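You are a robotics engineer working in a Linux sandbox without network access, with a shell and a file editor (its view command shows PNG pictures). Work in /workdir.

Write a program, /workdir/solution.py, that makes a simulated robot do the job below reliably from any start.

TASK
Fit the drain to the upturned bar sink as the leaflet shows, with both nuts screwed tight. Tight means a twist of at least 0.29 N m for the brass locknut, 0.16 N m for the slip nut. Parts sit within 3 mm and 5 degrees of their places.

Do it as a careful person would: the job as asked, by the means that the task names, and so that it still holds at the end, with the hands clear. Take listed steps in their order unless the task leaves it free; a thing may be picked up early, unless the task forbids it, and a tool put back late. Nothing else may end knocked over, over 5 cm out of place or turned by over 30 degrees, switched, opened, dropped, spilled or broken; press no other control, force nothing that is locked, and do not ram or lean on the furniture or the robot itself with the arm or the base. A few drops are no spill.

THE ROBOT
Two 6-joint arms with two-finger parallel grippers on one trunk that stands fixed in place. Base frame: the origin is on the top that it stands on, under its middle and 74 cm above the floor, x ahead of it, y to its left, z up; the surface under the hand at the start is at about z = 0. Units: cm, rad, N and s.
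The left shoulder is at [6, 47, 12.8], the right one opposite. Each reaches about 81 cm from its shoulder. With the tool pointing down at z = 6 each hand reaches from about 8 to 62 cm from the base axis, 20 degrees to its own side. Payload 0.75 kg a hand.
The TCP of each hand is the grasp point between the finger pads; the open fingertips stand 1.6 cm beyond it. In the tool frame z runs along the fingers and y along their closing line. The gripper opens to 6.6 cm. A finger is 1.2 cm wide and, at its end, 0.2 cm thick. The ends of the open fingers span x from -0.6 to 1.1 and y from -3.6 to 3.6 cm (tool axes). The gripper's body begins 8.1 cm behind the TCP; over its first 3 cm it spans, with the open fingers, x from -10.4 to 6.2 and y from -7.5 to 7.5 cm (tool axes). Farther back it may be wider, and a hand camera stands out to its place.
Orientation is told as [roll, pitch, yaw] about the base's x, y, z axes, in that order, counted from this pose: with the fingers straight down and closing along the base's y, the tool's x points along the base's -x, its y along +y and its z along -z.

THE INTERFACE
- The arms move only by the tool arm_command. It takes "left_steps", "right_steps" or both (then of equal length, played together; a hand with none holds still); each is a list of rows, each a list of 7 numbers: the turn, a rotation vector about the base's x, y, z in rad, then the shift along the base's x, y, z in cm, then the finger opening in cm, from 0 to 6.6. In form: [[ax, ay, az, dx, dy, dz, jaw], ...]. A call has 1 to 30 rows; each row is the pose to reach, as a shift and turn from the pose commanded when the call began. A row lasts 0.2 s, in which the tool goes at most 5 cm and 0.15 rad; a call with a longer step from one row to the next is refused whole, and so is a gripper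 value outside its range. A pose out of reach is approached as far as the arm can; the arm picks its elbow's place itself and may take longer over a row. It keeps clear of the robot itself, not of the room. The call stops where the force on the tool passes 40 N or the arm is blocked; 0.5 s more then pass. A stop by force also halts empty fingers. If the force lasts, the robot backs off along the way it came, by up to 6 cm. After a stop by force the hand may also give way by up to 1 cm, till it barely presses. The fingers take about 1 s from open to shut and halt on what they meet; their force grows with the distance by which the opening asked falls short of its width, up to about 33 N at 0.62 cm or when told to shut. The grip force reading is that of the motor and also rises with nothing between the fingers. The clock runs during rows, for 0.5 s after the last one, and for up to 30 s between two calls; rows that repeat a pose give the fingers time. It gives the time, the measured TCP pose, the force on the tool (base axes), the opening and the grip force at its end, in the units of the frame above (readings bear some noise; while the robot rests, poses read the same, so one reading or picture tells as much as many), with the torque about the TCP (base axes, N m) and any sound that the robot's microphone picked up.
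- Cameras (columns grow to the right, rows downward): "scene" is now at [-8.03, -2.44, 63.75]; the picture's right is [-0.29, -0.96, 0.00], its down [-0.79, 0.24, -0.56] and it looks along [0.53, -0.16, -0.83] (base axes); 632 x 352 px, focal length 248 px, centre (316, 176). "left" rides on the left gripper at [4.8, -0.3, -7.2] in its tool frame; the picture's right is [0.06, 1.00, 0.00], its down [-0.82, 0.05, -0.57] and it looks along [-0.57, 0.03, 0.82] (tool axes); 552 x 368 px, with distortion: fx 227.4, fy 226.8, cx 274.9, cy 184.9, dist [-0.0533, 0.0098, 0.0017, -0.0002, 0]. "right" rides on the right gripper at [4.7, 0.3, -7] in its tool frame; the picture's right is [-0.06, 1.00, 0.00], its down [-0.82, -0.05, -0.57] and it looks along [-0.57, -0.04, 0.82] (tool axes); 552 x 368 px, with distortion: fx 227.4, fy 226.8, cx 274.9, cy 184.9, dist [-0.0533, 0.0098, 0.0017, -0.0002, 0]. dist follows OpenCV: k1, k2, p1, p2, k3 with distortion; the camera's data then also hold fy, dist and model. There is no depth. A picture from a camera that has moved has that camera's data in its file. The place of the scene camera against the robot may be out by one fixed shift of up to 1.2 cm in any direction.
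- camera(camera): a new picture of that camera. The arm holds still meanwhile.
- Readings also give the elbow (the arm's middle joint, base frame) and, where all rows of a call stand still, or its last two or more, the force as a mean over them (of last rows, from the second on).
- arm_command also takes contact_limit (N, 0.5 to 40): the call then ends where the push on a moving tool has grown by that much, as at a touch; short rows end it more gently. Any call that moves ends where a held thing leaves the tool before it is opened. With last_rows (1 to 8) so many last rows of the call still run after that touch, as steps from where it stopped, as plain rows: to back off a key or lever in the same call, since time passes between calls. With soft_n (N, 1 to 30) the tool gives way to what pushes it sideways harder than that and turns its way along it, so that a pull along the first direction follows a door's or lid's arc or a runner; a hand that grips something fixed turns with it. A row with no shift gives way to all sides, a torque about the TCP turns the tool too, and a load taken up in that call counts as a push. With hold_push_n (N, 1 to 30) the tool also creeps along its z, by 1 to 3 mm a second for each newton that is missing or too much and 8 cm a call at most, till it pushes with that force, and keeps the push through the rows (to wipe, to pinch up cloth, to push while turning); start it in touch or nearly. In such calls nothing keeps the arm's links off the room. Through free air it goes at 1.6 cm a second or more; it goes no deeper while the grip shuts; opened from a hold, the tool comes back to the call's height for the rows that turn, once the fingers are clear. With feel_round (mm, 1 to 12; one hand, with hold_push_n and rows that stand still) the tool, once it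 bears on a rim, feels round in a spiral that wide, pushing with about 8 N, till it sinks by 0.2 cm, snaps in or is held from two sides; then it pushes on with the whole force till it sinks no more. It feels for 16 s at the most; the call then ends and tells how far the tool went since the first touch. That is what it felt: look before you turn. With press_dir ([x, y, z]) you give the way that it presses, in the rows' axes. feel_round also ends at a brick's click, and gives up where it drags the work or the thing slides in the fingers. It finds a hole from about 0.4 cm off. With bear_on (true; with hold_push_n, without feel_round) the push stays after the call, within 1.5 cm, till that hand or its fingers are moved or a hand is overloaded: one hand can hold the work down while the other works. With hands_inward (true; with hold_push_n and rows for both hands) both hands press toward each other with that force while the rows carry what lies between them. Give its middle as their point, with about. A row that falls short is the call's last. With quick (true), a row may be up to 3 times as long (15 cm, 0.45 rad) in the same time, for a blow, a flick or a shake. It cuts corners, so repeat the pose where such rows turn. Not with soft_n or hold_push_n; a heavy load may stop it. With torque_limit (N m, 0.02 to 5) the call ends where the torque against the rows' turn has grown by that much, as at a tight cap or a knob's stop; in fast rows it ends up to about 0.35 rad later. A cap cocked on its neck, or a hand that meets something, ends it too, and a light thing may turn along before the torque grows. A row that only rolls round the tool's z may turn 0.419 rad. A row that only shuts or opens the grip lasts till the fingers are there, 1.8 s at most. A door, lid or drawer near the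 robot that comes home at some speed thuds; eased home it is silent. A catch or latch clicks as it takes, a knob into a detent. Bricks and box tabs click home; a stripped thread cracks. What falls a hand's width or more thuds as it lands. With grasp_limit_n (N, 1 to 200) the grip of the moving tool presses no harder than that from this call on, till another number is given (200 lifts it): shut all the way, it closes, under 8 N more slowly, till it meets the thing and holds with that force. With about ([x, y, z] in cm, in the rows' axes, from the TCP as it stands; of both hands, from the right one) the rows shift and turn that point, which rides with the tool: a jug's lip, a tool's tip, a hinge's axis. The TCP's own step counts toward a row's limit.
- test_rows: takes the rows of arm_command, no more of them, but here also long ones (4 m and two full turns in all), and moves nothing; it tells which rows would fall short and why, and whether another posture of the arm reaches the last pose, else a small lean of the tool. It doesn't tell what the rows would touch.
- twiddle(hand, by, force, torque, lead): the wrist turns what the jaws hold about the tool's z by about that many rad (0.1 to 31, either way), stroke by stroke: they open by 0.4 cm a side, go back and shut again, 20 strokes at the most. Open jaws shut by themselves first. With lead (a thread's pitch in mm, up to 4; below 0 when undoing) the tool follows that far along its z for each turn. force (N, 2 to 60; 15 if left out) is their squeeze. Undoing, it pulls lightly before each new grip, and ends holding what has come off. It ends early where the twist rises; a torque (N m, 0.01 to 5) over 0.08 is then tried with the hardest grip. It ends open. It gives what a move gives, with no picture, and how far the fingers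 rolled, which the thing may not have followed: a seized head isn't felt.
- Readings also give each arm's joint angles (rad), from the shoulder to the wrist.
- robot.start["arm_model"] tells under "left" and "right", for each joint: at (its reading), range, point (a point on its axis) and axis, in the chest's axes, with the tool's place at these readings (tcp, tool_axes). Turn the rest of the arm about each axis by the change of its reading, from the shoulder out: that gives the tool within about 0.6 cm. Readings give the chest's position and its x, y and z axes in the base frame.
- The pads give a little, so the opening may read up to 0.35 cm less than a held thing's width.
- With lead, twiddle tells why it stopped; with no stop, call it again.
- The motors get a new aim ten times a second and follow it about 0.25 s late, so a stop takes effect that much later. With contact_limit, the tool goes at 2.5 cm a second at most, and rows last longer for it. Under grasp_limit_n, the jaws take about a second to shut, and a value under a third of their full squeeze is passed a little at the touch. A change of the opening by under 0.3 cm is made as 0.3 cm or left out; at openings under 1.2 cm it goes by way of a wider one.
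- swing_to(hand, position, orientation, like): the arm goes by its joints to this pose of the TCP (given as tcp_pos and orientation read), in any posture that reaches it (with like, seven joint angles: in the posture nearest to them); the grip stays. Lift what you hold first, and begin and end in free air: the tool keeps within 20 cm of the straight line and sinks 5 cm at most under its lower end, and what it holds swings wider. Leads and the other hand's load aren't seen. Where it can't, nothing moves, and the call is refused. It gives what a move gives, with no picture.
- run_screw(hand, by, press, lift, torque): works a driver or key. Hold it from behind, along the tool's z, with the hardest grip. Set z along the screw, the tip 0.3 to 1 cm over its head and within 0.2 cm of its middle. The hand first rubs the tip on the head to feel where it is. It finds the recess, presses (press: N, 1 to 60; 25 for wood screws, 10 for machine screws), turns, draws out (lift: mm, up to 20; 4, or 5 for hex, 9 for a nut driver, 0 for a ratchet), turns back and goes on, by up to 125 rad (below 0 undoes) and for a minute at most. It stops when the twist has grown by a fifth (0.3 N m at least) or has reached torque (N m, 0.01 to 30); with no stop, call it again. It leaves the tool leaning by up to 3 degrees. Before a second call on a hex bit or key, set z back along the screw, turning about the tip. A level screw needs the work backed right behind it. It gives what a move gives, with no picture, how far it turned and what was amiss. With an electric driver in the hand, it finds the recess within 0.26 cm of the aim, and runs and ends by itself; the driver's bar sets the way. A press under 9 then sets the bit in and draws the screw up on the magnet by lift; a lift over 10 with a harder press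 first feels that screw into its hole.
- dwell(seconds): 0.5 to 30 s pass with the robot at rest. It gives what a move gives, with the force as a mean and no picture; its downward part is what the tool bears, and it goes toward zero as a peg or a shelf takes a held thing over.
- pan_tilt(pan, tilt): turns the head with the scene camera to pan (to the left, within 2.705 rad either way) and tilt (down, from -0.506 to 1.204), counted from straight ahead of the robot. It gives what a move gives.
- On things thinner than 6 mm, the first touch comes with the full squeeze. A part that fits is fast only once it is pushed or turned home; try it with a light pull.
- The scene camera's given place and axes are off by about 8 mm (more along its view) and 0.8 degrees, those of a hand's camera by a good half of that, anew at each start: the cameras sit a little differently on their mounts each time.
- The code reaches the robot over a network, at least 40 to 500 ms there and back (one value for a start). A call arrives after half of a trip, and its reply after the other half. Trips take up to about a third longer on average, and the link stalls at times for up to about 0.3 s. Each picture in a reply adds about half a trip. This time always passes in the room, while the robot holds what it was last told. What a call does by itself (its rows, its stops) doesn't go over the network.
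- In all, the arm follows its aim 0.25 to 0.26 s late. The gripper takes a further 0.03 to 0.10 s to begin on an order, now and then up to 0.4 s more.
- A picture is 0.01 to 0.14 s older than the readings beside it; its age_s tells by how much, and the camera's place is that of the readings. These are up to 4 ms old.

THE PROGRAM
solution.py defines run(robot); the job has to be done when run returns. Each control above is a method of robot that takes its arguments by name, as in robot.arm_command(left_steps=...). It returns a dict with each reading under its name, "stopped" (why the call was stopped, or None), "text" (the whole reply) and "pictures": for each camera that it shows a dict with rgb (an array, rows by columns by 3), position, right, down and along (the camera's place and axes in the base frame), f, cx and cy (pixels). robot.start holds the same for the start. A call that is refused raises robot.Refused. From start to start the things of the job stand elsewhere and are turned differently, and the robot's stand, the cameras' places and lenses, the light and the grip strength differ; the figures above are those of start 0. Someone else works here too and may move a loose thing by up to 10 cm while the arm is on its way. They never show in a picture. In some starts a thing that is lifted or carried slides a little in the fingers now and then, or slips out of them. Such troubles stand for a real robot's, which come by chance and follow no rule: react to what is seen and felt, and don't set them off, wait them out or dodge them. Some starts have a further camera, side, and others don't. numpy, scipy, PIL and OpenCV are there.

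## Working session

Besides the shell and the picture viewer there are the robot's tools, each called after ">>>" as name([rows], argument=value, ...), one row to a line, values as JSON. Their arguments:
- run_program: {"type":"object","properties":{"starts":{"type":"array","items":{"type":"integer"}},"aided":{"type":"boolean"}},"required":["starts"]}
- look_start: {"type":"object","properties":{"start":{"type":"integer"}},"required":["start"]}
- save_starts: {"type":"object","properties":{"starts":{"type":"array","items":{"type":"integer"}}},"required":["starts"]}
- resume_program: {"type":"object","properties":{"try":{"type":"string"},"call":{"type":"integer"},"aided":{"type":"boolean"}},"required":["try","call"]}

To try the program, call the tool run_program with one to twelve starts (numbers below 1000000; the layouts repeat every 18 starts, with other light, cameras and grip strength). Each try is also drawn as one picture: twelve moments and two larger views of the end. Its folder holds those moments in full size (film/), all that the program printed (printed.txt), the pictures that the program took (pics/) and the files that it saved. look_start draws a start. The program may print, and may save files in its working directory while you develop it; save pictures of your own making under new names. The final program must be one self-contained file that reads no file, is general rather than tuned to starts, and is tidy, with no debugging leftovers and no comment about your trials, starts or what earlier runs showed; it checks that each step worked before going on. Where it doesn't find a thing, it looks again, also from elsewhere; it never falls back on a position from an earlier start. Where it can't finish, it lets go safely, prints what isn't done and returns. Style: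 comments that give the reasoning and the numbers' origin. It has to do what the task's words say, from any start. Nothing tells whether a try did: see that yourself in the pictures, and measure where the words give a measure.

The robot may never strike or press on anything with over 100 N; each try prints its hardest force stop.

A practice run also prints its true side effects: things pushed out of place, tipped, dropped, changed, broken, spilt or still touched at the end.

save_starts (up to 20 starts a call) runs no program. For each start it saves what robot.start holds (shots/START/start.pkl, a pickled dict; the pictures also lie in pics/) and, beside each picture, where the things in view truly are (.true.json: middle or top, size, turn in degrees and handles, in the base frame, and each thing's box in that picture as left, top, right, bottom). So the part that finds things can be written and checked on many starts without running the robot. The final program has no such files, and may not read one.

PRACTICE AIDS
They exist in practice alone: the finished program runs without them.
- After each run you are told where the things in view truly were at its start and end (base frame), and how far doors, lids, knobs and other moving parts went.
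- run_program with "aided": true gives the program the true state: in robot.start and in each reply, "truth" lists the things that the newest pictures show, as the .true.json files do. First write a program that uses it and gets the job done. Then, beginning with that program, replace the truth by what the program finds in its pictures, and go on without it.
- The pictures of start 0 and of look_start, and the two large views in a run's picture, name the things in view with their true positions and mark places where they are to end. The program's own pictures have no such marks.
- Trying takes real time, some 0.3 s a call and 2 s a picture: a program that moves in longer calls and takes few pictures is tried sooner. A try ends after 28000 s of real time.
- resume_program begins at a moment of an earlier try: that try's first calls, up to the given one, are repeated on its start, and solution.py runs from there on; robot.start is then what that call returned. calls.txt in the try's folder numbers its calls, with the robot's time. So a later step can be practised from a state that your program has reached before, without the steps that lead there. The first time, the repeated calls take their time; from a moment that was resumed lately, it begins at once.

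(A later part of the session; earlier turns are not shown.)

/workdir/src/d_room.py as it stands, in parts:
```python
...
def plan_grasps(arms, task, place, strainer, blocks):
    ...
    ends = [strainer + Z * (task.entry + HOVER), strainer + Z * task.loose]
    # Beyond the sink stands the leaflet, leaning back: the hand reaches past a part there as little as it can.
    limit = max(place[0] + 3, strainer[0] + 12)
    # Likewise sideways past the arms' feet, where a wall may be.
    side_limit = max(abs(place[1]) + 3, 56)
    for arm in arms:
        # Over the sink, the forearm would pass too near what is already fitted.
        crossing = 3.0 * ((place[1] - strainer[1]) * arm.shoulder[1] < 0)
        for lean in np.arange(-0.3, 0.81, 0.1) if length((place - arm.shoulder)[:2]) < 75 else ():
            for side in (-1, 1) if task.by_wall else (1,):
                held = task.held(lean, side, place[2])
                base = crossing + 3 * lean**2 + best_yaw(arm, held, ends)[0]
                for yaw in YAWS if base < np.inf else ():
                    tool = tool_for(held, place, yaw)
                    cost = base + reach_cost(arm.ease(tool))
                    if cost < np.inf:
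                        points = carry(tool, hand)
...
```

```bash
cd /workdir; cat src/c_world.py; cat dev/t18.py dev/t19.py dev/t16.py dev/t12.py
```

```text
# --------------------------------------------------------------------- world

# How much of an arm's error changes from picture to picture: the joints buzz by an encoder step.
JITTER = np.r_[[6e-4] * 6, [0] * 12, [7e-4] * 3, [0.015] * 3]


class Mark:
    """A shape that stands upright at one place, for as long as nobody moves it."""

    def __init__(self, shape, place, doubt):
        self.shape, self.doubt, self.there = shape, np.array(doubt, float), True
        self.first, self.place = np.array(place, float), np.array(place, float)

    @property
    def frame(self):
        return pose(place=self.place)


class World:
    """All sightings, and the arms' errors and the marks' places that explain them best."""

    def __init__(self, arms):
        self.arms, self.views, self.marks = arms, [], []
        self.start = {arm: np.zeros(len(DOUBT)) for arm in arms}
        self.doubt = {arm: np.diag(DOUBT**2) for arm in arms}
        self.adjust()

    def seat_camera(self, views):
        arm = views[0].arm
        mount = slice(CAM_TURN.start, CAM_SHIFT.stop)
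        self.start[arm][mount], self.doubt[arm][mount, mount] = measure_mount(views)
        arm.error[mount] = self.start[arm][mount]

    def add(self, shape, place, doubt):
        """Note a shape's new place.  Its old mark still serves the older pictures."""
        self.remove(shape)
        self.marks.append(Mark(shape, place, doubt))
        self.spread = block_diag(self.spread, np.diag(np.square(doubt)))
        return self.marks[-1]

    def remove(self, shape):
        for mark in self.marks:
            mark.there &= mark.shape is not shape

    @property
    def things(self):
        return {mark.shape: mark for mark in self.marks if mark.there}

    def motions(self, view):
        """How each of the arm's errors turns and shifts the camera, in base axes."""
        arm, stand = view.arm, view.arm.stand()
        tool, places, axes = arm.chain(arm.true_angles(view.angles))
        tool, places, axes = stand @ tool, carry(stand, places), axes @ stand[:3, :3].T
        camera, own = tool @ arm.mount, tool[:3, :3].T
        turns, shifts = np.zeros((2, len(DOUBT), 3))
        turns[OFFSET], shifts[OFFSET] = axes, np.cross(places, axes)
        levers = arm.levers(view.angles)[:, None]
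        turns[FLEX], shifts[FLEX] = levers * turns[OFFSET], levers * shifts[OFFSET]
        shifts[STAND] = np.eye(3)
        turns[TIP], shifts[TIP] = np.eye(3), np.cross(places[0], np.eye(3))
        turns[CAM_TURN], shifts[CAM_TURN] = own, np.cross(camera[:3, 3], own)
        shifts[CAM_SHIFT] = own
        return camera, turns, shifts

    def slopes(self, view, motions, mark, frame):
        """How a sighting's five numbers change with all the unknowns, and with one picture's jitter."""
        camera, turns, shifts = motions
        tilts = np.cross(Z, turns) @ camera[:3, :3] @ frame[:3, :3]
        own = np.c_[-(np.cross(turns, mark.place + mark.shape.middle) + shifts) @ camera[:3, :3],
                    -tilts[:, 1], tilts[:, 0]].T
        whole = np.zeros((5, len(self.arms) * len(DOUBT) + 3 * len(self.marks)))
        first = self.arms.index(view.arm) * len(DOUBT)
        whole[:, first:first + len(DOUBT)] = own
        first = len(self.arms) * len(DOUBT) + 3 * self.marks.index(mark)
        whole[:3, first:first + 3] = camera[:3, :3].T
        return whole, own * JITTER

    def adjust(self, leniencies=(12, 12)):
        """Least squares; a sighting counts half once its squared error is that many variances."""
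        for leniency in leniencies:
            firmness = np.linalg.inv(block_diag(*[self.doubt[arm] for arm in self.arms],
                                                *[np.diag(mark.doubt**2) for mark in self.marks]))
            pull = firmness @ np.concatenate([arm.error - self.start[arm] for arm in self.arms]
                                             + [mark.place - mark.first for mark in self.marks])
            for view in self.views:
                if not view.sightings:
                    continue
                motions = self.motions(view)
                misses, slopes, jitters, spreads = [], [], [], []
                for mark, sighting in view.sightings.items():
                    miss = difference(sighting.frame, inverse(motions[0]) @ mark.frame, mark.shape)
                    slope, jitter = self.slopes(view, motions, mark, sighting.frame)
                    spread = sighting.spread + jitter @ jitter.T
                    sighting.strain = miss @ np.linalg.solve(spread, miss)
                    misses.append(miss), slopes.append(slope), jitters.append(jitter)
                    spreads.append(sighting.spread + spread * sighting.strain / leniency)
                slopes, jitters = np.vstack(slopes), np.vstack(jitters)
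                weighted = np.linalg.solve(block_diag(*spreads) + jitters @ jitters.T, slopes)
                firmness += slopes.T @ weighted
                pull += weighted.T @ np.concatenate(misses)
            self.spread = np.linalg.inv(firmness)
            steps = np.split(-self.spread @ pull, np.cumsum([len(DOUBT)] * len(self.arms)))
            for arm, step in zip(self.arms, steps):
                arm.error += step
            for mark, step in zip(self.marks, steps[-1].reshape(-1, 3)):
                mark.place += step

    def screen(self, view):
        """Tell a view which things may hide others from it."""
        to_camera = inverse(view.camera)
        view.blockers = [(shape, to_camera @ mark.frame) for shape, mark in self.things.items()]
        view.blockers += [(BOWL, frame) for shape, frame in view.blockers if shape is STRAINER]

    def sight(self, view, mark):
        """Find a mark in a picture, round about where it should show.  Gives a Sighting, or None."""
        motions = self.motions(view)
        guess = inverse(motions[0]) @ mark.frame
        middle = carry(guess, mark.shape.middle)
        if length(middle) > 65 or middle[2] < 0.5 * length(middle):
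            return None
        slope, jitter = self.slopes(view, motions, mark, guess)
        # The arm's model leaves about a millimetre unexplained.
        spread = slope @ self.spread @ slope.T + jitter @ jitter.T + np.diag([0.08**2] * 3 + [0.005**2] * 2)
        reach = min(2.5 * np.sqrt(np.linalg.eigvalsh(spread[:3, :3])[-1]), 2.5)
        sighting = view.find(mark.shape, guess, reach, 0.02 + np.sqrt(spread[3, 3] + spread[4, 4]))
        if sighting is None:
            return None
        miss = difference(sighting.frame, guess, mark.shape)
        return sighting if miss @ np.linalg.solve(spread + sighting.spread, miss) < 40 else None

    def sight_all(self, view):
        view.sightings = {mark: sighting for mark in self.things.values() if (sighting := self.sight(view, mark))}

    def local_place(self, view, mark):
        """A mark's place for work from this picture's pose: what the picture itself shows counts most."""
        if mark not in view.sightings:
            return mark.place.copy()
        sighting, turn = view.sightings[mark], view.camera[:3, :3]
        seen = carry(view.camera @ sighting.frame, mark.shape.middle) - mark.shape.middle
        doubt = np.diag([0.12, 0.12, 0.08])**2
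        return mark.place + doubt @ np.linalg.solve(doubt + turn @ sighting.spread[:3, :3] @ turn.T, seen - mark.place)
import sys; LAY=list(map(int,sys.argv[1:])); sys.argv=['x']; __name__='m'
exec(open('/workdir/dev/t16.py').read())
def leaflet(s):
    for f in glob.glob(f'/workdir/shots/{s}/pics/*.true.json'):
        for t in json.load(open(f))['things']:
            if t['name']=='drain leaflet': return t
def check(arm,stops,blocks,S,lf,hand,skip=0):
    e=9;k=-9;room=99;wall=99;leaf=99
    for n,(a,b) in enumerate(zip(stops,stops[1:])):
        for q in arm.line(a,b)[::2]:
            t=arm.chain(q)[0]; e=min(e,arm.ease(t)); k=max(k,30*np.sin(q[1])*np.sin(q[0])*np.sign(arm.shoulder[1]))
            room=min(room,elbow_room(arm,t,hand,blocks)); P=carry(t,hand); wall=min(wall,P[:,1].min()-(S[1]-70))
            if lf:
                yaw=np.radians(lf['yaw']+90); o=(P-lf['centre'])@spin(Z*yaw); m=(np.abs(o[:,1])<22)&(P[:,2]<28)
                if m.any(): leaf=min(leaf,(-9.65+P[m,2]*0.3-o[m,0]).min())
    return np.array([e,-k,room,wall,leaf])
if not LAY:
  for arm in arms:
    st=[station(arm,*x) for x in (PARK,)+SURVEY+(PARK,)]
    for a,b in zip(st,st[1:]): print(check(arm,[a,b],OWN_BLOCKS,[0,10,0],None,hand_points(6.6)))
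for s in LAY:
    T=dict(L[s]); S=T[GASKET]+[5.4,-27.5,18.36]; lf=leaflet(s)
    fix=OWN_BLOCKS+sink_blocks(S,0)+rack_blocks(T[GASKET],0)+rack_blocks(T[RING],0)+[block(S,20,2.4),block(S,16,5.6)]
    print('layout',s,S,'leaflet',lf and lf['centre'])
    for task in TASKS:
        if task.shape not in T: continue
        P=T.pop(task.shape); blocks=fix+[block(p,p[2]+sh.top,sh.radius) for sh,p in T.items()]
        t0=time.time(); pl=plan_grasps(arms,task,P,S,blocks)
        if not pl: print('  ',task.shape.name,P,'NONE'); continue
        c,arm,held,yaw=pl[0]; G=tool_for(held,P,yaw); look=backed(G,P[2]+task.shape.top+STAND_OFF)
        lean=np.arcsin(inverse(held)[0,2]); c2,y2=best_yaw(arm,held,[S+Z*(task.entry+HOVER),S+Z*task.loose])
        hover=tool_for(held,S+Z*(task.entry+HOVER),y2); aside=0 if task.by_wall else task.shape.radius+2.5
        hover=max((moved(hover,hover[:3,1]*side*aside) for side in (-1,1)),key=arm.ease)
        h=25+8.3*(task.shape is SLIP_NUT); h2=h+0.8*task.shape.top; pk=station(arm,*PARK); hand=hand_points(task.opening)
        r1=check(arm,[pk,raised(arm,look,h),look],blocks,S,lf,hand); r2=check(arm,[look,raised(arm,look,h2),raised(arm,hover,h2),hover],blocks,S,lf,hand)
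        r=np.minimum(r1,r2); bad=r[0]<0.12 or r[1]<-9 or r[2]<1.5 or r[3]<4 or r[4]<3
        print('   %-15s'%task.shape.name,P[:2],arm.side,'cost %.2f lean %.1f room %.1f'%(c,lean,elbow_room(arm,G,hand,blocks)),r1.round(2),r2.round(2),'BAD'*int(bad))
import sys; sys.argv=['x']; __name__='m'
exec(open('/workdir/dev/t16.py').read())
T=dict(L[17]); S=T[GASKET]+[5.4,-27.5,18.36]; task=TASKS[4]; P=T[WASHER]; arm=arms[1]
blocks=OWN_BLOCKS+sink_blocks(S,0); hand=hand_points(task.opening)
for lean in np.arange(-0.5,0.81,0.1):
    held=task.held(lean,1,0); b=best_yaw(arm,held,[S+Z*2,S])
    for yaw in YAWS:
        g=tool_for(held,P,yaw); look=backed(g,5.15); high=raised(arm,look,28)
        tools=[g, look, between(look, high, 0.3), between(look, high, 0.6), high]
        e=[arm.ease(t) for t in tools]; room=[elbow_room(arm,t,hand,blocks) for t in tools]
        if e[0]>0.1 and room[0]>0: print('%.1f %.2f'%(lean,yaw),'%.2f'%b[0],np.round(e,2),np.round(room,1))
import pickle,sys,time,glob,json
for f in sorted(glob.glob('/workdir/src/[a-f]_*.py'))+['/workdir/dev/hooks.py']: exec(compile(open(f).read(),f,'exec'))
class Rb: pass
r=Rb(); r.start=pickle.load(open('/workdir/shots/0/start.pkl','rb')); r.Refused=Exception
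arms=[Arm(r,s) for s in ('left','right')]
V={a:View(a,r.start['pictures'][a.side]) for a in arms}
for v in V.values(): v.prepare()
N={'rubber gasket':GASKET,'friction ring':RING,'pressure cup':CUP,'brass locknut':LOCKNUT,'sealing washer':WASHER,'flanged tailpiece':TAILPIECE,'slip nut':SLIP_NUT}
L={}
for s in range(18):
    T={}
    for f in glob.glob(f'/workdir/shots/{s}/pics/*.true.json'):
        for t in json.load(open(f))['things']:
            if t['name'] in N: T[N[t['name']]]=np.r_[t['centre'][:2],N[t['name']].rest]
    L[s]=T
def seen(arm,st,pts,S):
    v=V[arm]; v.angles=arm.angles_for(station(arm,*st)); c=inverse(v.camera)
    v.blockers=[(BOWL,c@pose(place=S)),(STRAINER,c@pose(place=S))]
    own=carry(c,pts); ok=v.in_sight(own)&(length(own)<60)
    return ok
if __name__=='__main__':
    for st in SURVEY:
        a=arms[1]; q=a.angles_for(station(a,*st)); print(st,q,'ease %.2f'%a.ease(station(a,*st)))
    for s,T in L.items():
        S=T[GASKET]+[5.4,-27.5,18.36]; out=[]
        for sh,p in T.items():
            pts=p+revolve((sh.radius,sh.top/2),np.arange(8)*np.pi/4)
            w=[(k+8*i) for i,a in enumerate(arms) for k,st in enumerate(SURVEY) if seen(a,st,pts,S).mean()>0.8]
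            if len(w)<4 or (15 in w and len(w)<5): out.append((sh.name,p[:2].tolist(),w))
        print(s,out)
    # map
    S=np.array([27.4,0,19.96]); g=np.mgrid[-5:66:3,-60:61:3]; pts=np.c_[g.reshape(2,-1).T,np.full(g[0].size,0.5)]
    c=sum(seen(a,st,pts,S)*1 for a in arms for st in SURVEY).reshape(g[0].shape)
    for x,row in zip(g[0][::-1,0],c[::-1,::-1]): print('%3d '%x+''.join(str(min(k,9)) if k else '.' for k in row))
import pickle,sys,time,glob,json
for f in sorted(glob.glob('/workdir/src/[a-f]_*.py')): exec(compile(open(f).read(),f,'exec'))
np.set_printoptions(precision=2,suppress=True,linewidth=200)
class Rb: pass
r=Rb(); r.start=pickle.load(open('/workdir/shots/0/start.pkl','rb'))
arms=[Arm(r,s) for s in ('left','right')]
N={'rubber gasket':GASKET,'friction ring':RING,'pressure cup':CUP,'brass locknut':LOCKNUT,'sealing washer':WASHER,'flanged tailpiece':TAILPIECE,'slip nut':SLIP_NUT}
for s in map(int,sys.argv[1:]):
    T={}
    for f in glob.glob(f'/workdir/shots/{s}/pics/*.true.json'):
        for t in json.load(open(f))['things']:
            if t['name'] in N: T[N[t['name']]]=np.r_[t['centre'][:2],N[t['name']].rest]
    S=T[GASKET]+[5.4,-27.5,18.36]
    fix=OWN_BLOCKS+sink_blocks(S,0)+rack_blocks(T[GASKET],0)+rack_blocks(T[RING],0)+[block(S,20,4.3)]
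    print('layout',s,S)
    for task in TASKS:
        if task.shape not in T: continue
        P=T.pop(task.shape); blocks=fix+[block(p,p[2]+sh.top,sh.radius) for sh,p in T.items()]
        t0=time.time(); pl=plan_grasps(arms,task,P,S,blocks)
        if not pl: print('  ',task.shape.name,P,'NONE'); continue
        c,arm,held,yaw=pl[0]; G=tool_for(held,P,yaw)
        lean=np.arcsin(inverse(held)[0,2]); c2,y2=best_yaw(arm,held,[S+Z*(task.entry+HOVER),S+Z*task.loose])
        print('   %-15s'%task.shape.name,P[:2],arm.side,'cost %.2f lean %.1f yaw %.2f'%(c,lean,yaw),'q',arm.unchain(G),'room %.1f'%elbow_room(arm,G,hand_points(task.opening),blocks),'top spare %.2f'%arm.ease(tool_for(held,S+Z*(task.entry+HOVER),y2)),'%.1fs'%(time.time()-t0))
```

```bash
cd /workdir; sed -i 's/np.arange(-0.3, 0.81, 0.1)/np.arange(-0.5, 0.81, 0.1)/' src/d_room.py; python3 dev/t18.py; (python3 dev/t18.py 0 1 2 3 4 5 6 7 8 > tmp/t18a.txt 2>&1 &  python3 dev/t18.py 9 10 11 12 13 14 15 16 17 > tmp/t18b.txt 2>&1; wait); cat tmp/t18a.txt tmp/t18b.txt
```

```text
[ 0.644 -3.557 18.53  94.5   99.   ]
[ 0.644 -3.557 13.866 93.928 99.   ]
[ 0.669 -3.311 13.866 88.5   99.   ]
[ 0.709 -2.609 20.04  68.151 99.   ]
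[ 0.709 -1.672 20.04  65.261 99.   ]
[ 0.749 -2.508 20.885 65.287 99.   ]
[ 0.355 -6.452 14.505 71.15  99.   ]
[ 0.257 -7.428 14.505 72.938 99.   ]
[ 0.346 -6.539 12.795 88.679 99.   ]
[ 0.507 -4.926 12.795 86.06  99.   ]
[ 0.525 -4.752 17.238 86.06  99.   ]
[ 0.644 -3.557 18.53   9.5   99.   ]
[ 0.644 -3.557 13.866  5.841 99.   ]
[ 0.669 -3.311 13.866  5.841 99.   ]
[ 0.709 -2.609 20.04  16.5   99.   ]
[ 0.709 -1.672 20.04  33.68  99.   ]
[ 0.749 -2.508 20.885 27.949 99.   ]
[ 0.355 -6.452 14.505 27.949 99.   ]
[ 0.257 -7.428 14.505 14.158 99.   ]
[ 0.346 -6.539 12.795  9.367 99.   ]
[ 0.507 -4.926 12.795  9.367 99.   ]
[ 0.525 -4.752 17.238  9.5   99.   ]
layout 0 [32.4  -5.   19.96] leaflet None
   rubber gasket   [27.  22.5] left cost 1.46 lean 0.3 room 1.4 [ 0.24 -7.57  4.09 92.69 99.  ] [ 0.24 -7.6   1.74 67.17 99.  ] 
   friction ring   [42.  22.5] left cost 1.62 lean 0.4 room 1.4 [ 0.73 -2.66  3.86 95.27 99.  ] [ 0.4  -1.76  1.61 65.11 99.  ] 
   pressure cup    [ 43.6 -35.3] right cost 0.15 lean 0.2 room 5.0 [ 0.83 -1.75  8.04 24.5  99.  ] [ 0.48  0.    6.33 29.89 99.  ] 
   locknut         [ 30.1 -33.8] right cost 0.03 lean 0.1 room 6.3 [ 0.5  -4.98  8.33 24.5  99.  ] [ 0.5  -4.98  1.98 32.   99.  ] 
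   sealing washer  [ 17.9 -35.7] right cost 0.42 lean -0.2 room 4.4 [ 0.27 -7.31  5.35 24.5  99.  ] [ 0.22 -7.79  2.27 33.   99.  ] 
   tailpiece       [ 38.9 -48.8] right cost 0.12 lean 0.2 room 15.4 [ 0.83 -1.75 16.19 18.7  99.  ] [ 0.3  -0.5   5.57 18.7  99.  ] 
   slip nut        [34.8 33.9] left cost 1.27 lean 0.6 room 5.8 [ 0.83 -1.75  9.23 99.   99.  ] [ 0.31 -2.23  9.23 62.93 99.  ] 
layout 1 [22.4   0.   19.96] leaflet [50.3, 24.1, 13.3]
   rubber gasket   [17.  27.5] left cost 1.15 lean 0.0 room 1.4 [ 0.28 -7.2   4.25 84.09 17.15] [ 0.28 -7.2   1.95 59.37 17.15] 
   friction ring   [32.  27.5] left cost 1.39 lean 0.0 room 1.4 [ 0.73 -2.67  4.07 85.    5.85] [ 0.52 -0.27  1.87 62.7   5.85] 
   pressure cup    [ 40.9 -19.6] right cost 0.13 lean 0.2 room 4.8 [ 0.8  -2.01  6.87 19.5  99.  ] [ 0.46  2.34  6.33 40.59 99.  ] 
   locknut         [ 23.3 -27.5] right cost 0.03 lean 0.1 room 5.5 [ 0.29 -7.12  7.26 19.5  99.  ] [ 0.28 -7.18  1.98 33.54 99.  ] 
   sealing washer  [ 11.9 -22. ] right cost 0.14 lean 0.1 room 2.8 [ 0.23 -7.67  4.38 19.5  99.  ] [ 0.22 -7.79  2.35 40.12 99.  ] 
   tailpiece       [ 45.2 -35.7] right cost 0.20 lean 0.2 room 18.9 [ 0.83 -1.75 20.35 19.47 99.  ] [ 0.41  0.19  5.57 23.87 99.  ] 
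   slip nut        [24.4 45.3] left cost 0.41 lean 0.3 room 3.3 [ 0.49 -1.75  3.82 99.   14.86] [ 0.37 -1.83  3.82 60.1  14.86] 
layout 2 [22.4   0.   19.96] leaflet [50.8, 22.9, 13.3]
   rubber gasket   [17.  27.5] left cost 1.15 lean 0.0 room 1.4 [ 0.28 -7.2   4.25 84.09 17.99] [ 0.28 -7.2   1.95 59.37 17.99] 
   friction ring   [32.  27.5] left cost 1.39 lean 0.0 room 1.4 [ 0.73 -2.67  4.07 85.    6.6 ] [ 0.52 -0.27  1.87 62.7   6.6 ] 
   pressure cup    [ 19.7 -35.9] right cost 0.30 lean 0.2 room 3.0 [ 0.33 -6.73  4.11 19.5  99.  ] [ 0.33 -6.73  4.11 24.66 99.  ] 
   locknut         [ 17.1 -22.8] right cost 0.26 lean 0.0 room 3.5 [ 0.3  -6.96  4.16 19.5  99.  ] [ 0.3  -7.01  1.99 36.1  25.71] 
   sealing washer  [ 30.6 -17.2] right cost 7.39 lean 0.8 room 0.3 [ 0.81 -1.9   5.6  19.5  99.  ] [ 0.77 -1.31  2.09 35.12 30.83] 
   tailpiece       [43.8 -7.3] right cost 0.19 lean 0.2 room 3.0 [ 0.36 -1.85  6.97 19.5  99.  ] [ 0.4   8.45  5.57 48.97 99.  ] 
   slip nut        [23.7 40.3] left cost 0.40 lean 0.3 room 3.6 [ 0.55 -1.75  3.9  99.   13.76] [ 0.37 -2.88  3.9  60.1  13.76] 
layout 3 [32.4  10.   19.96] leaflet [60.5, 35.9, 13.3]
   rubber gasket   [27.  37.5] left cost 1.10 lean 0.0 room 1.4 [ 0.72 -2.81  4.25 95.   17.  ] [ 0.7  -3.02  1.95 62.2  17.  ] 
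   friction ring   [42.  37.5] left cost 1.43 lean 0.0 room 1.4 [ 0.73 -1.76  4.07 85.    6.4 ] [ 0.73  1.    1.87 62.2   6.4 ] 
   pressure cup    [ 47.4 -21. ] right cost 1.53 lean 0.7 room 5.5 [ 0.74 -1.79  7.5   9.5  99.  ] [ 0.42 -0.37  6.28 22.87 99.  ] 
   locknut         [ 18.7 -24.9] right cost 1.21 lean 0.6 room 5.7 [ 0.28 -7.25  3.84  9.5  99.  ] [ 0.27 -7.27  1.93 19.95 99.  ] 
   sealing washer  [ 17.7 -14.8] right cost 1.19 lean 0.6 room 5.2 [ 0.35 -6.54  6.84  9.5  99.  ] [ 0.34 -6.62  2.1  29.95 99.  ] 
   tailpiece       [ 34.1 -16.8] right cost 1.56 lean 0.7 room 7.7 [ 0.66 -3.45 15.55  9.5  99.  ] [ 0.33 -3.5   5.44 23.96 99.  ] 
   slip nut        [26.7 54.3] left cost 0.69 lean 0.1 room 6.9 [ 0.83 -1.75  6.43 95.5  18.34] [ 0.4  -1.06  6.43 57.12 18.34] 
layout 4 [27.4   5.   19.96] leaflet [55.9, 39.7, 13.3]
   rubber gasket   [22.  32.5] left cost 1.11 lean 0.0 room 1.4 [ 0.25 -7.51  4.25 93.99 18.16] [ 0.25 -7.52  1.95 61.19 18.16] 
   friction ring   [37.  32.5] left cost 1.40 lean 0.0 room 1.4 [ 0.79 -2.12  4.07 85.    6.75] [ 0.61  0.25  1.87 61.19  6.75] 
   pressure cup    [ 45.  -19.8] right cost 0.53 lean 0.4 room 4.4 [ 0.78 -2.17  6.1  14.5  99.  ] [ 0.4   1.08  6.1  33.68 99.  ] 
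   locknut         [  4.1 -10. ] right cost 0.82 lean 0.5 room 3.2 [ 0.31 -6.88  4.97 14.5  99.  ] [ 0.35 -6.46  1.94 41.35 99.  ] 
   sealing washer  [ 21.5 -28.5] right cost 0.35 lean 0.3 room 2.9 [ 0.17 -8.28  4.74 14.5  99.  ] [ 0.16 -8.39  2.19 25.3  99.  ] 
   tailpiece       [ 32.5 -28.6] right cost 0.54 lean 0.4 room 12.4 [ 0.2  -7.96 11.69 14.5  99.  ] [ 0.16 -8.42  5.47 25.41 99.  ] 
   slip nut        [27.3 49.8] left cost 0.17 lean 0.2 room 5.9 [ 0.83 -1.75  4.92 99.   16.29] [ 0.39 -2.54  4.92 58.41 16.29] 
layout 5 [27.4  -5.   19.96] leaflet [55.3, 30.1, 13.3]
   rubber gasket   [22.  22.5] left cost 1.40 lean 0.2 room 1.4 [ 0.17 -8.25  4.15 90.58 19.61] [ 0.17 -8.28  1.81 66.7  19.61] 
   friction ring   [37.  22.5] left cost 1.62 lean 0.4 room 1.4 [ 0.55 -4.46  3.86 95.27  8.18] [ 0.55 -4.46  1.61 64.8   8.18] 
   pressure cup    [ 47.  -42.2] right cost 0.12 lean 0.1 room 6.8 [ 0.83 -1.75  9.67 23.88 99.  ] [ 0.5   0.32  6.35 25.06 99.  ] 
   locknut         [  3.8 -16.9] right cost 0.00 lean 0.0 room 4.0 [ 0.33 -6.71  4.04 24.5  99.  ] [ 0.46 -5.4   1.99 51.25 99.  ] 
   sealing washer  [ 29.1 -43.8] right cost 0.00 lean 0.0 room 9.5 [ 0.83 -1.75  9.62 23.16 99.  ] [ 0.54 -2.23  2.43 23.16 99.  ] 
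   tailpiece       [ 47.  -30.5] right cost 0.13 lean 0.0 room 7.3 [ 0.83 -1.75 12.08 24.5  99.  ] [ 0.35  3.25  5.71 37.95 99.  ] 
   slip nut        [26.6 38.7] left cost 1.12 lean 0.5 room 4.4 [ 0.83 -1.75  4.15 99.   17.26] [ 0.36 -2.03  4.15 62.17 17.26] 
layout 6 [27.4   0.   19.96] leaflet [55.8, 27.9, 13.3]
   rubber gasket   [22.  27.5] left cost 1.16 lean 0.0 room 1.4 [ 0.23 -7.66  4.25 93.   17.44] [ 0.23 -7.68  1.95 65.91 17.44] 
   friction ring   [37.  27.5] left cost 1.44 lean 0.0 room 1.4 [ 0.79 -2.12  4.07 85.    6.84] [ 0.5   2.12  1.87 65.91  6.84] 
   pressure cup    [ 50.2 -13.3] right cost 0.24 lean 0.2 room 5.0 [ 0.38 -1.76  6.68 19.5  99.  ] [ 0.36  7.92  6.33 44.58 99.  ] 
   locknut         [  8.4 -31.2] right cost 0.71 lean -0.3 room 4.9 [ 0.2  -7.99  6.36 19.5  99.  ] [ 0.19 -8.11  1.99 35.88 99.  ] 
   sealing washer  [ 17.3 -23.2] right cost 0.10 lean 0.1 room 3.3 [ 0.23 -7.7   5.34 19.5  99.  ] [ 0.22 -7.83  2.35 37.59 99.  ] 
   tailpiece       [ 41.2 -39.1] right cost 0.27 lean 0.2 room 17.5 [ 0.83 -1.75 18.82 18.85 99.  ] [ 0.29 -0.32  5.57 20.47 99.  ] 
   slip nut        [32.4 40.9] left cost 0.53 lean 0.4 room 4.8 [ 0.25 -7.54  6.87 99.   13.12] [ 0.25 -7.55  6.87 60.75 13.12] 
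layout 7 [27.4  10.   19.96] leaflet [54.5, 34.9, 13.3]
   rubber gasket   [22.  37.5] left cost 1.12 lean 0.0 room 1.4 [ 0.23 -7.66  4.25 83.   16.74] [ 0.23 -7.68  1.95 56.53 16.74] 
   friction ring   [37.  37.5] left cost 1.42 lean 0.0 room 1.4 [ 0.8  -2.03  4.07 85.    5.35] [ 0.87 -0.83  1.87 61.53  5.35] 
   pressure cup    [ 30.4 -20.8] right cost 1.15 lean 0.6 room 3.9 [ 0.24 -7.65  6.64  9.5  99.  ] [ 0.19 -8.13  6.29 27.74 99.  ] 
   locknut         [  9.7 -25. ] right cost 0.89 lean 0.5 room 4.7 [ 0.19 -8.14  4.53  9.5  99.  ] [ 0.17 -8.25  1.94 21.84 99.  ] 
   sealing washer  [47.2  2.7] right cost 1.71 lean 0.5 room 2.0 [ 0.35 -1.82  3.61  9.5  99.  ] [ 0.3   9.    2.11 45.73 99.  ] 
   tailpiece       [ 16.9 -12.4] right cost 1.18 lean 0.6 room 4.4 [ 0.2  -7.96 12.35  9.5  99.  ] [ 0.15 -8.47  5.44 30.13 99.  ] 
   slip nut        [35.9 58.5] left cost 0.75 lean -0.2 room 8.4 [ 0.58 -1.75 11.94 95.5   5.3 ] [ 0.08 -0.2  10.35 66.96  5.3 ] BAD
layout 8 [27.4   0.   19.96] leaflet [57.3, 20.7, 13.3]
   rubber gasket   [22.  27.5] left cost 1.16 lean 0.0 room 1.4 [ 0.23 -7.66  4.25 93.   19.56] [ 0.23 -7.68  1.95 65.91 19.56] 
   friction ring   [37.  27.5] left cost 1.44 lean 0.0 room 1.4 [ 0.79 -2.12  4.07 85.    8.15] [ 0.5   2.12  1.87 65.91  8.15] 
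   pressure cup    [ 39.1 -33.2] right cost 0.25 lean 0.2 room 8.2 [ 0.82 -1.82 10.62 19.5  99.  ] [ 0.36 -1.12  6.33 26.99 23.48] 
   locknut         [  8.  -32.8] right cost 0.84 lean -0.4 room 3.3 [ 0.24 -7.61  6.11 19.5  99.  ] [ 0.23 -7.72  1.99 35.73 28.1 ] 
   sealing washer  [  2.2 -15.9] right cost 0.09 lean 0.1 room 3.6 [ 0.24 -7.64  4.03 19.5  99.  ] [ 0.33 -6.75  1.12 45.99 25.  ] BAD
   tailpiece       [ 40.1 -19.4] right cost 0.31 lean 0.2 room 3.0 [ 0.81 -1.92  8.14 19.5  99.  ] [ 0.29  2.57  5.57 40.73 25.8 ] 
   slip nut        [33.3 48.8] left cost 0.54 lean 0.4 room 9.2 [ 0.66 -3.37  7.55 99.   15.3 ] [ 0.34 -3.8   7.55 60.75 15.3 ] 
layout 9 [27.4   0.   19.96] leaflet [57.1, 23.8, 13.3]
   rubber gasket   [22.  27.5] left cost 1.16 lean 0.0 room 1.4 [ 0.23 -7.66  4.25 93.   18.92] [ 0.23 -7.68  1.95 65.91 18.92] 
   friction ring   [37.  27.5] left cost 1.44 lean 0.0 room 1.4 [ 0.79 -2.12  4.07 85.    7.91] [ 0.5   2.12  1.87 65.91  7.91] 
   pressure cup    [51.6 -9.4] right cost 0.24 lean 0.2 room 4.9 [ 0.31 -1.78  7.14 19.5  99.  ] [ 0.33  9.    6.33 46.5  99.  ] 
   sealing washer  [ 32.9 -25.2] right cost 0.09 lean 0.1 room 3.9 [ 0.69 -3.06  5.95 19.5  99.  ] [ 0.39 -2.27  2.35 35.56 27.41] 
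   tailpiece       [ 23.9 -39. ] right cost 0.21 lean 0.2 room 3.5 [ 0.61 -3.95  4.04 18.79 99.  ] [ 0.29 -4.59  4.04 20.57 99.  ] 
   slip nut        [21.5 41.5] left cost 0.82 lean 0.4 room 2.5 [-0.01 -1.75  4.   99.   17.24] [-0.12 -1.7   4.   60.75 17.24] BAD
layout 10 [32.4   0.   19.96] leaflet None
   rubber gasket   [27.  27.5] left cost 1.23 lean 0.0 room 1.4 [ 0.44 -5.57  4.25 95.   99.  ] [ 0.36 -5.57  1.95 67.45 99.  ] 
   friction ring   [42.  27.5] left cost 1.51 lean 0.0 room 1.4 [ 0.81 -1.85  4.07 85.   99.  ] [ 0.38  4.29  1.87 67.45 99.  ] 
   pressure cup    [ 50.9 -22.2] right cost 0.35 lean 0.3 room 6.4 [ 0.83 -1.75  8.63 19.5  99.  ] [ 0.38  3.82  6.32 36.56 99.  ] 
   locknut         [ 31.4 -31.8] right cost 0.15 lean 0.2 room 8.0 [ 0.44 -5.58  9.46 19.5  99.  ] [ 0.42 -5.57  1.97 28.2  99.  ] 
   tailpiece       [ 41.9 -45.5] right cost 0.33 lean 0.3 room 15.7 [ 0.83 -1.75 17.68 17.   99.  ] [ 0.31 -0.9   5.51 17.   99.  ] 
   slip nut        [39.4 40.6] left cost 0.82 lean 0.5 room 4.3 [ 0.51 -4.94  6.34 99.   99.  ] [ 0.4  -4.94  6.34 61.49 99.  ] 
layout 11 [32.4  -5.   19.96] leaflet [61.6, 28.8, 13.3]
   rubber gasket   [27.  22.5] left cost 1.46 lean 0.3 room 1.4 [ 0.24 -7.57  4.09 92.69 22.6 ] [ 0.24 -7.6   1.74 67.17 22.6 ] 
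   friction ring   [42.  22.5] left cost 1.62 lean 0.4 room 1.4 [ 0.73 -2.66  3.86 95.27  9.36] [ 0.4  -1.76  1.61 65.11  9.36] 
   pressure cup    [ 50.3 -29.3] right cost 0.15 lean 0.2 room 7.9 [ 0.83 -1.75 10.36 24.5  99.  ] [ 0.48  2.54  6.33 35.89 99.  ] 
   locknut         [ 30.9 -29.4] right cost 0.19 lean 0.1 room 2.7 [ 0.72 -2.81  4.6  24.5  99.  ] [ 0.53 -2.43  1.98 36.38 99.  ] 
   tailpiece       [ 22.5 -26.1] right cost 0.13 lean 0.2 room 3.0 [ 0.17 -8.34  9.7  24.5  99.  ] [ 0.13 -8.67  5.57 38.58 99.  ] 
   slip nut        [43.7 41.2] left cost 1.25 lean 0.6 room 12.4 [ 0.73 -1.75 13.45 99.    7.97] [ 0.31 -0.68 10.25 62.93  7.97] 
layout 12 [27.4  -5.   19.96] leaflet [56.7, 22.5, 13.3]
   rubber gasket   [22.  22.5] left cost 1.40 lean 0.2 room 1.4 [ 0.17 -8.25  4.15 90.58 21.17] [ 0.17 -8.28  1.81 66.7  21.17] 
   friction ring   [37.  22.5] left cost 1.62 lean 0.4 room 1.4 [ 0.55 -4.46  3.86 95.27  9.71] [ 0.55 -4.46  1.61 64.8   9.71] 
   pressure cup    [ 48.6 -11.5] right cost 0.07 lean 0.1 room 4.0 [ 0.37 -1.79  5.57 24.5  99.  ] [ 0.38  8.99  5.57 51.46 99.  ] 
   locknut         [ 34.1 -26.9] right cost 0.14 lean -0.1 room 3.8 [ 0.76 -2.38  4.71 24.5  99.  ] [ 0.41 -1.29  1.99 35.4  99.  ] 
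   sealing washer  [ 29.2 -36.2] right cost 0.00 lean 0.0 room 7.7 [ 0.59 -4.12  9.61 24.5  99.  ] [ 0.54 -4.12  2.43 30.47 99.  ] 
   tailpiece       [ 37.6 -51. ] right cost 0.24 lean 0.0 room 16.7 [ 0.83 -1.75 17.42 17.45 99.  ] [ 0.35 -0.05  5.71 17.45 99.  ] 
   slip nut        [33.5 41.7] left cost 1.07 lean 0.5 room 7.9 [ 0.21 -7.9   7.   99.   15.59] [ 0.21 -7.92  7.   62.17 15.59] 
layout 13 [22.4   5.   19.96] leaflet [50.1, 31.8, 13.3]
   rubber gasket   [17.  32.5] left cost 1.22 lean -0.1 room 1.4 [ 0.23 -7.73  4.2  82.55 15.61] [ 0.22 -7.76  1.88 55.91 15.61] 
   friction ring   [32.  32.5] left cost 1.39 lean 0.0 room 1.4 [ 0.71 -2.93  4.07 85.    5.84] [ 0.77 -2.18  1.87 60.63  5.84] 
   pressure cup    [ 30.2 -32.4] right cost 0.48 lean 0.4 room 9.3 [ 0.25 -7.48  9.04 14.5  99.  ] [ 0.21 -7.88  6.31 21.08 99.  ] 
   locknut         [  6.5 -31.3] right cost 0.87 lean -0.3 room 3.4 [ 0.18 -8.2   5.34 14.5  99.  ] [ 0.17 -8.32  1.99 30.51 99.  ] 
   sealing washer  [ 18.2 -23. ] right cost 0.31 lean 0.3 room 8.2 [ 0.18 -8.19  8.32 14.5  99.  ] [ 0.17 -8.32  2.19 30.8  99.  ] 
   tailpiece       [ 36.1 -14.4] right cost 0.50 lean 0.4 room 3.0 [ 0.73 -2.75  8.78 14.5  99.  ] [ 0.29 -1.1   5.47 36.66 99.  ] 
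   slip nut        [19.9 50.4] left cost 0.88 lean -0.3 room 2.4 [-0.01 -1.75  4.24 99.    9.81] [-0.12 -2.15  4.24 66.14  9.81] BAD
layout 14 [27.4   0.   19.96] leaflet [54.9, 33.7, 13.3]
   rubber gasket   [22.  27.5] left cost 1.16 lean 0.0 room 1.4 [ 0.23 -7.66  4.25 93.   17.07] [ 0.23 -7.68  1.95 65.91 17.07] 
   friction ring   [37.  27.5] left cost 1.44 lean 0.0 room 1.4 [ 0.79 -2.12  4.07 85.    6.06] [ 0.5   2.12  1.87 65.91  6.06] 
   pressure cup    [ 45.9 -23.2] right cost 0.24 lean 0.2 room 7.2 [ 0.82 -1.78  9.69 19.5  99.  ] [ 0.36  3.01  6.33 36.99 99.  ] 
   locknut         [ 23.7 -24.7] right cost 0.06 lean 0.1 room 3.0 [ 0.32 -6.8   5.09 19.5  99.  ] [ 0.32 -6.82  1.98 36.34 99.  ] 
   sealing washer  [  1.6 -23.5] right cost 0.16 lean 0.1 room 8.8 [ 0.17 -8.27  7.76 19.5  99.  ] [ 0.16 -8.42  2.35 37.59 99.  ] 
   tailpiece       [ 32.  -42.4] right cost 0.19 lean 0.2 room 11.1 [ 0.75 -2.51  9.87 18.88 99.  ] [ 0.29 -3.01  5.57 18.88 99.  ] 
   slip nut        [26.2 46.9] left cost 0.61 lean 0.4 room 4.2 [ 0.23 -7.71  4.32 99.   16.9 ] [ 0.23 -7.72  4.32 60.75 16.9 ] 
layout 15 [32.4   5.   19.96] leaflet [59.3, 21.2, 13.3]
   rubber gasket   [27.  32.5] left cost 1.12 lean 0.0 room 1.4 [ 0.5  -4.96  4.25 95.   16.78] [ 0.5  -4.96  1.95 64.65 16.78] 
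   friction ring   [42.  32.5] left cost 1.43 lean 0.0 room 1.4 [ 0.82 -1.82  4.07 85.    5.22] [ 0.54  2.33  1.87 64.65  5.22] 
   pressure cup    [ 50.7 -20.1] right cost 0.76 lean 0.5 room 6.8 [ 0.79 -1.92  9.05 14.5  99.  ] [ 0.34  2.1   6.3  32.65 14.17] 
   locknut         [ 33.5 -33.1] right cost 0.53 lean 0.4 room 9.0 [ 0.72 -2.83 11.09 14.38 99.  ] [ 0.35 -2.95  1.95 19.43 15.13] 
   sealing washer  [ 54.1 -31.9] right cost 0.49 lean 0.4 room 15.4 [ 0.83 -1.75 15.44 14.5  99.  ] [ 0.31  1.32  2.13 22.57 14.77] 
   tailpiece       [ 29.8 -17.6] right cost 0.80 lean 0.5 room 3.6 [ 0.45 -5.46 12.32 14.5  99.  ] [ 0.39 -5.46  5.45 31.68 17.56] 
   slip nut        [32.3 50.1] left cost 0.34 lean 0.3 room 8.5 [ 0.83 -1.75  8.09 99.   18.73] [ 0.39 -2.48  8.09 59.09 18.73] 
layout 16 [32.4   0.   19.96] leaflet [60.6, 35.5, 13.3]
   rubber gasket   [27.  27.5] left cost 1.23 lean 0.0 room 1.4 [ 0.44 -5.57  4.25 95.   17.49] [ 0.36 -5.57  1.95 67.45 17.49] 
   friction ring   [42.  27.5] left cost 1.51 lean 0.0 room 1.4 [ 0.81 -1.85  4.07 85.    5.64] [ 0.38  4.29  1.87 67.45  5.64] 
   pressure cup    [54.  -4.3] right cost 0.80 lean 0.4 room 2.7 [ 0.38 -1.75  4.67 19.5  99.  ] [ 0.41  8.83  4.67 47.97 99.  ] 
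   locknut         [ 11.7 -23.8] right cost 0.23 lean 0.2 room 6.9 [ 0.18 -8.18  8.24 19.5  99.  ] [ 0.17 -8.29  1.97 36.2  99.  ] 
   sealing washer  [ 48.  -26.3] right cost 0.31 lean 0.3 room 5.0 [ 0.81 -1.89  7.02 19.5  99.  ] [ 0.55  2.26  2.19 36.2  99.  ] 
   tailpiece       [ 57.3 -20. ] right cost 0.34 lean 0.3 room 9.5 [ 0.4  -1.75 13.02 19.5  99.  ] [ 0.31  5.36  5.51 36.16 99.  ] 
   slip nut        [27.6 49.6] left cost 0.89 lean 0.5 room 4.7 [ 0.29 -7.15  4.71 99.   22.37] [ 0.29 -7.14  4.71 61.49 22.37] 
layout 17 [27.4  -5.   19.96] leaflet [55.7, 18.3, 13.3]
   rubber gasket   [22.  22.5] left cost 1.40 lean 0.2 room 1.4 [ 0.17 -8.25  4.15 90.58 20.05] [ 0.17 -8.28  1.81 66.7  20.05] 
   friction ring   [37.  22.5] left cost 1.62 lean 0.4 room 1.4 [ 0.55 -4.46  3.86 95.27  8.58] [ 0.55 -4.46  1.61 64.8   8.58] 
   pressure cup    [ 37.4 -30.6] right cost 0.09 lean 0.1 room 5.2 [ 0.8  -1.96  9.03 24.5  99.  ] [ 0.5  -0.62  6.35 36.66 99.  ] 
   locknut         [ 22.4 -44.3] right cost 0.03 lean -0.1 room 3.9 [ 0.74 -2.57  4.33 22.91 99.  ] [ 0.41 -3.29  1.99 22.91 25.49] 
   sealing washer  [  8.6 -34.1] right cost 1.17 lean -0.4 room 2.0 [ 0.2  -8.03  3.58 24.5  99.  ] [ 0.18 -8.21  2.16 39.55 28.99] 
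   tailpiece       [ 41.4 -50.3] right cost 0.19 lean 0.0 room 18.2 [ 0.83 -1.75 20.28 18.15 99.  ] [ 0.35 -0.1   5.71 18.15 99.  ] 
   slip nut        [30.6 34.1] left cost 1.07 lean 0.5 room 5.9 [ 0.81 -1.94  6.75 99.   14.69] [ 0.36 -3.69  6.75 62.17 14.69] 
```

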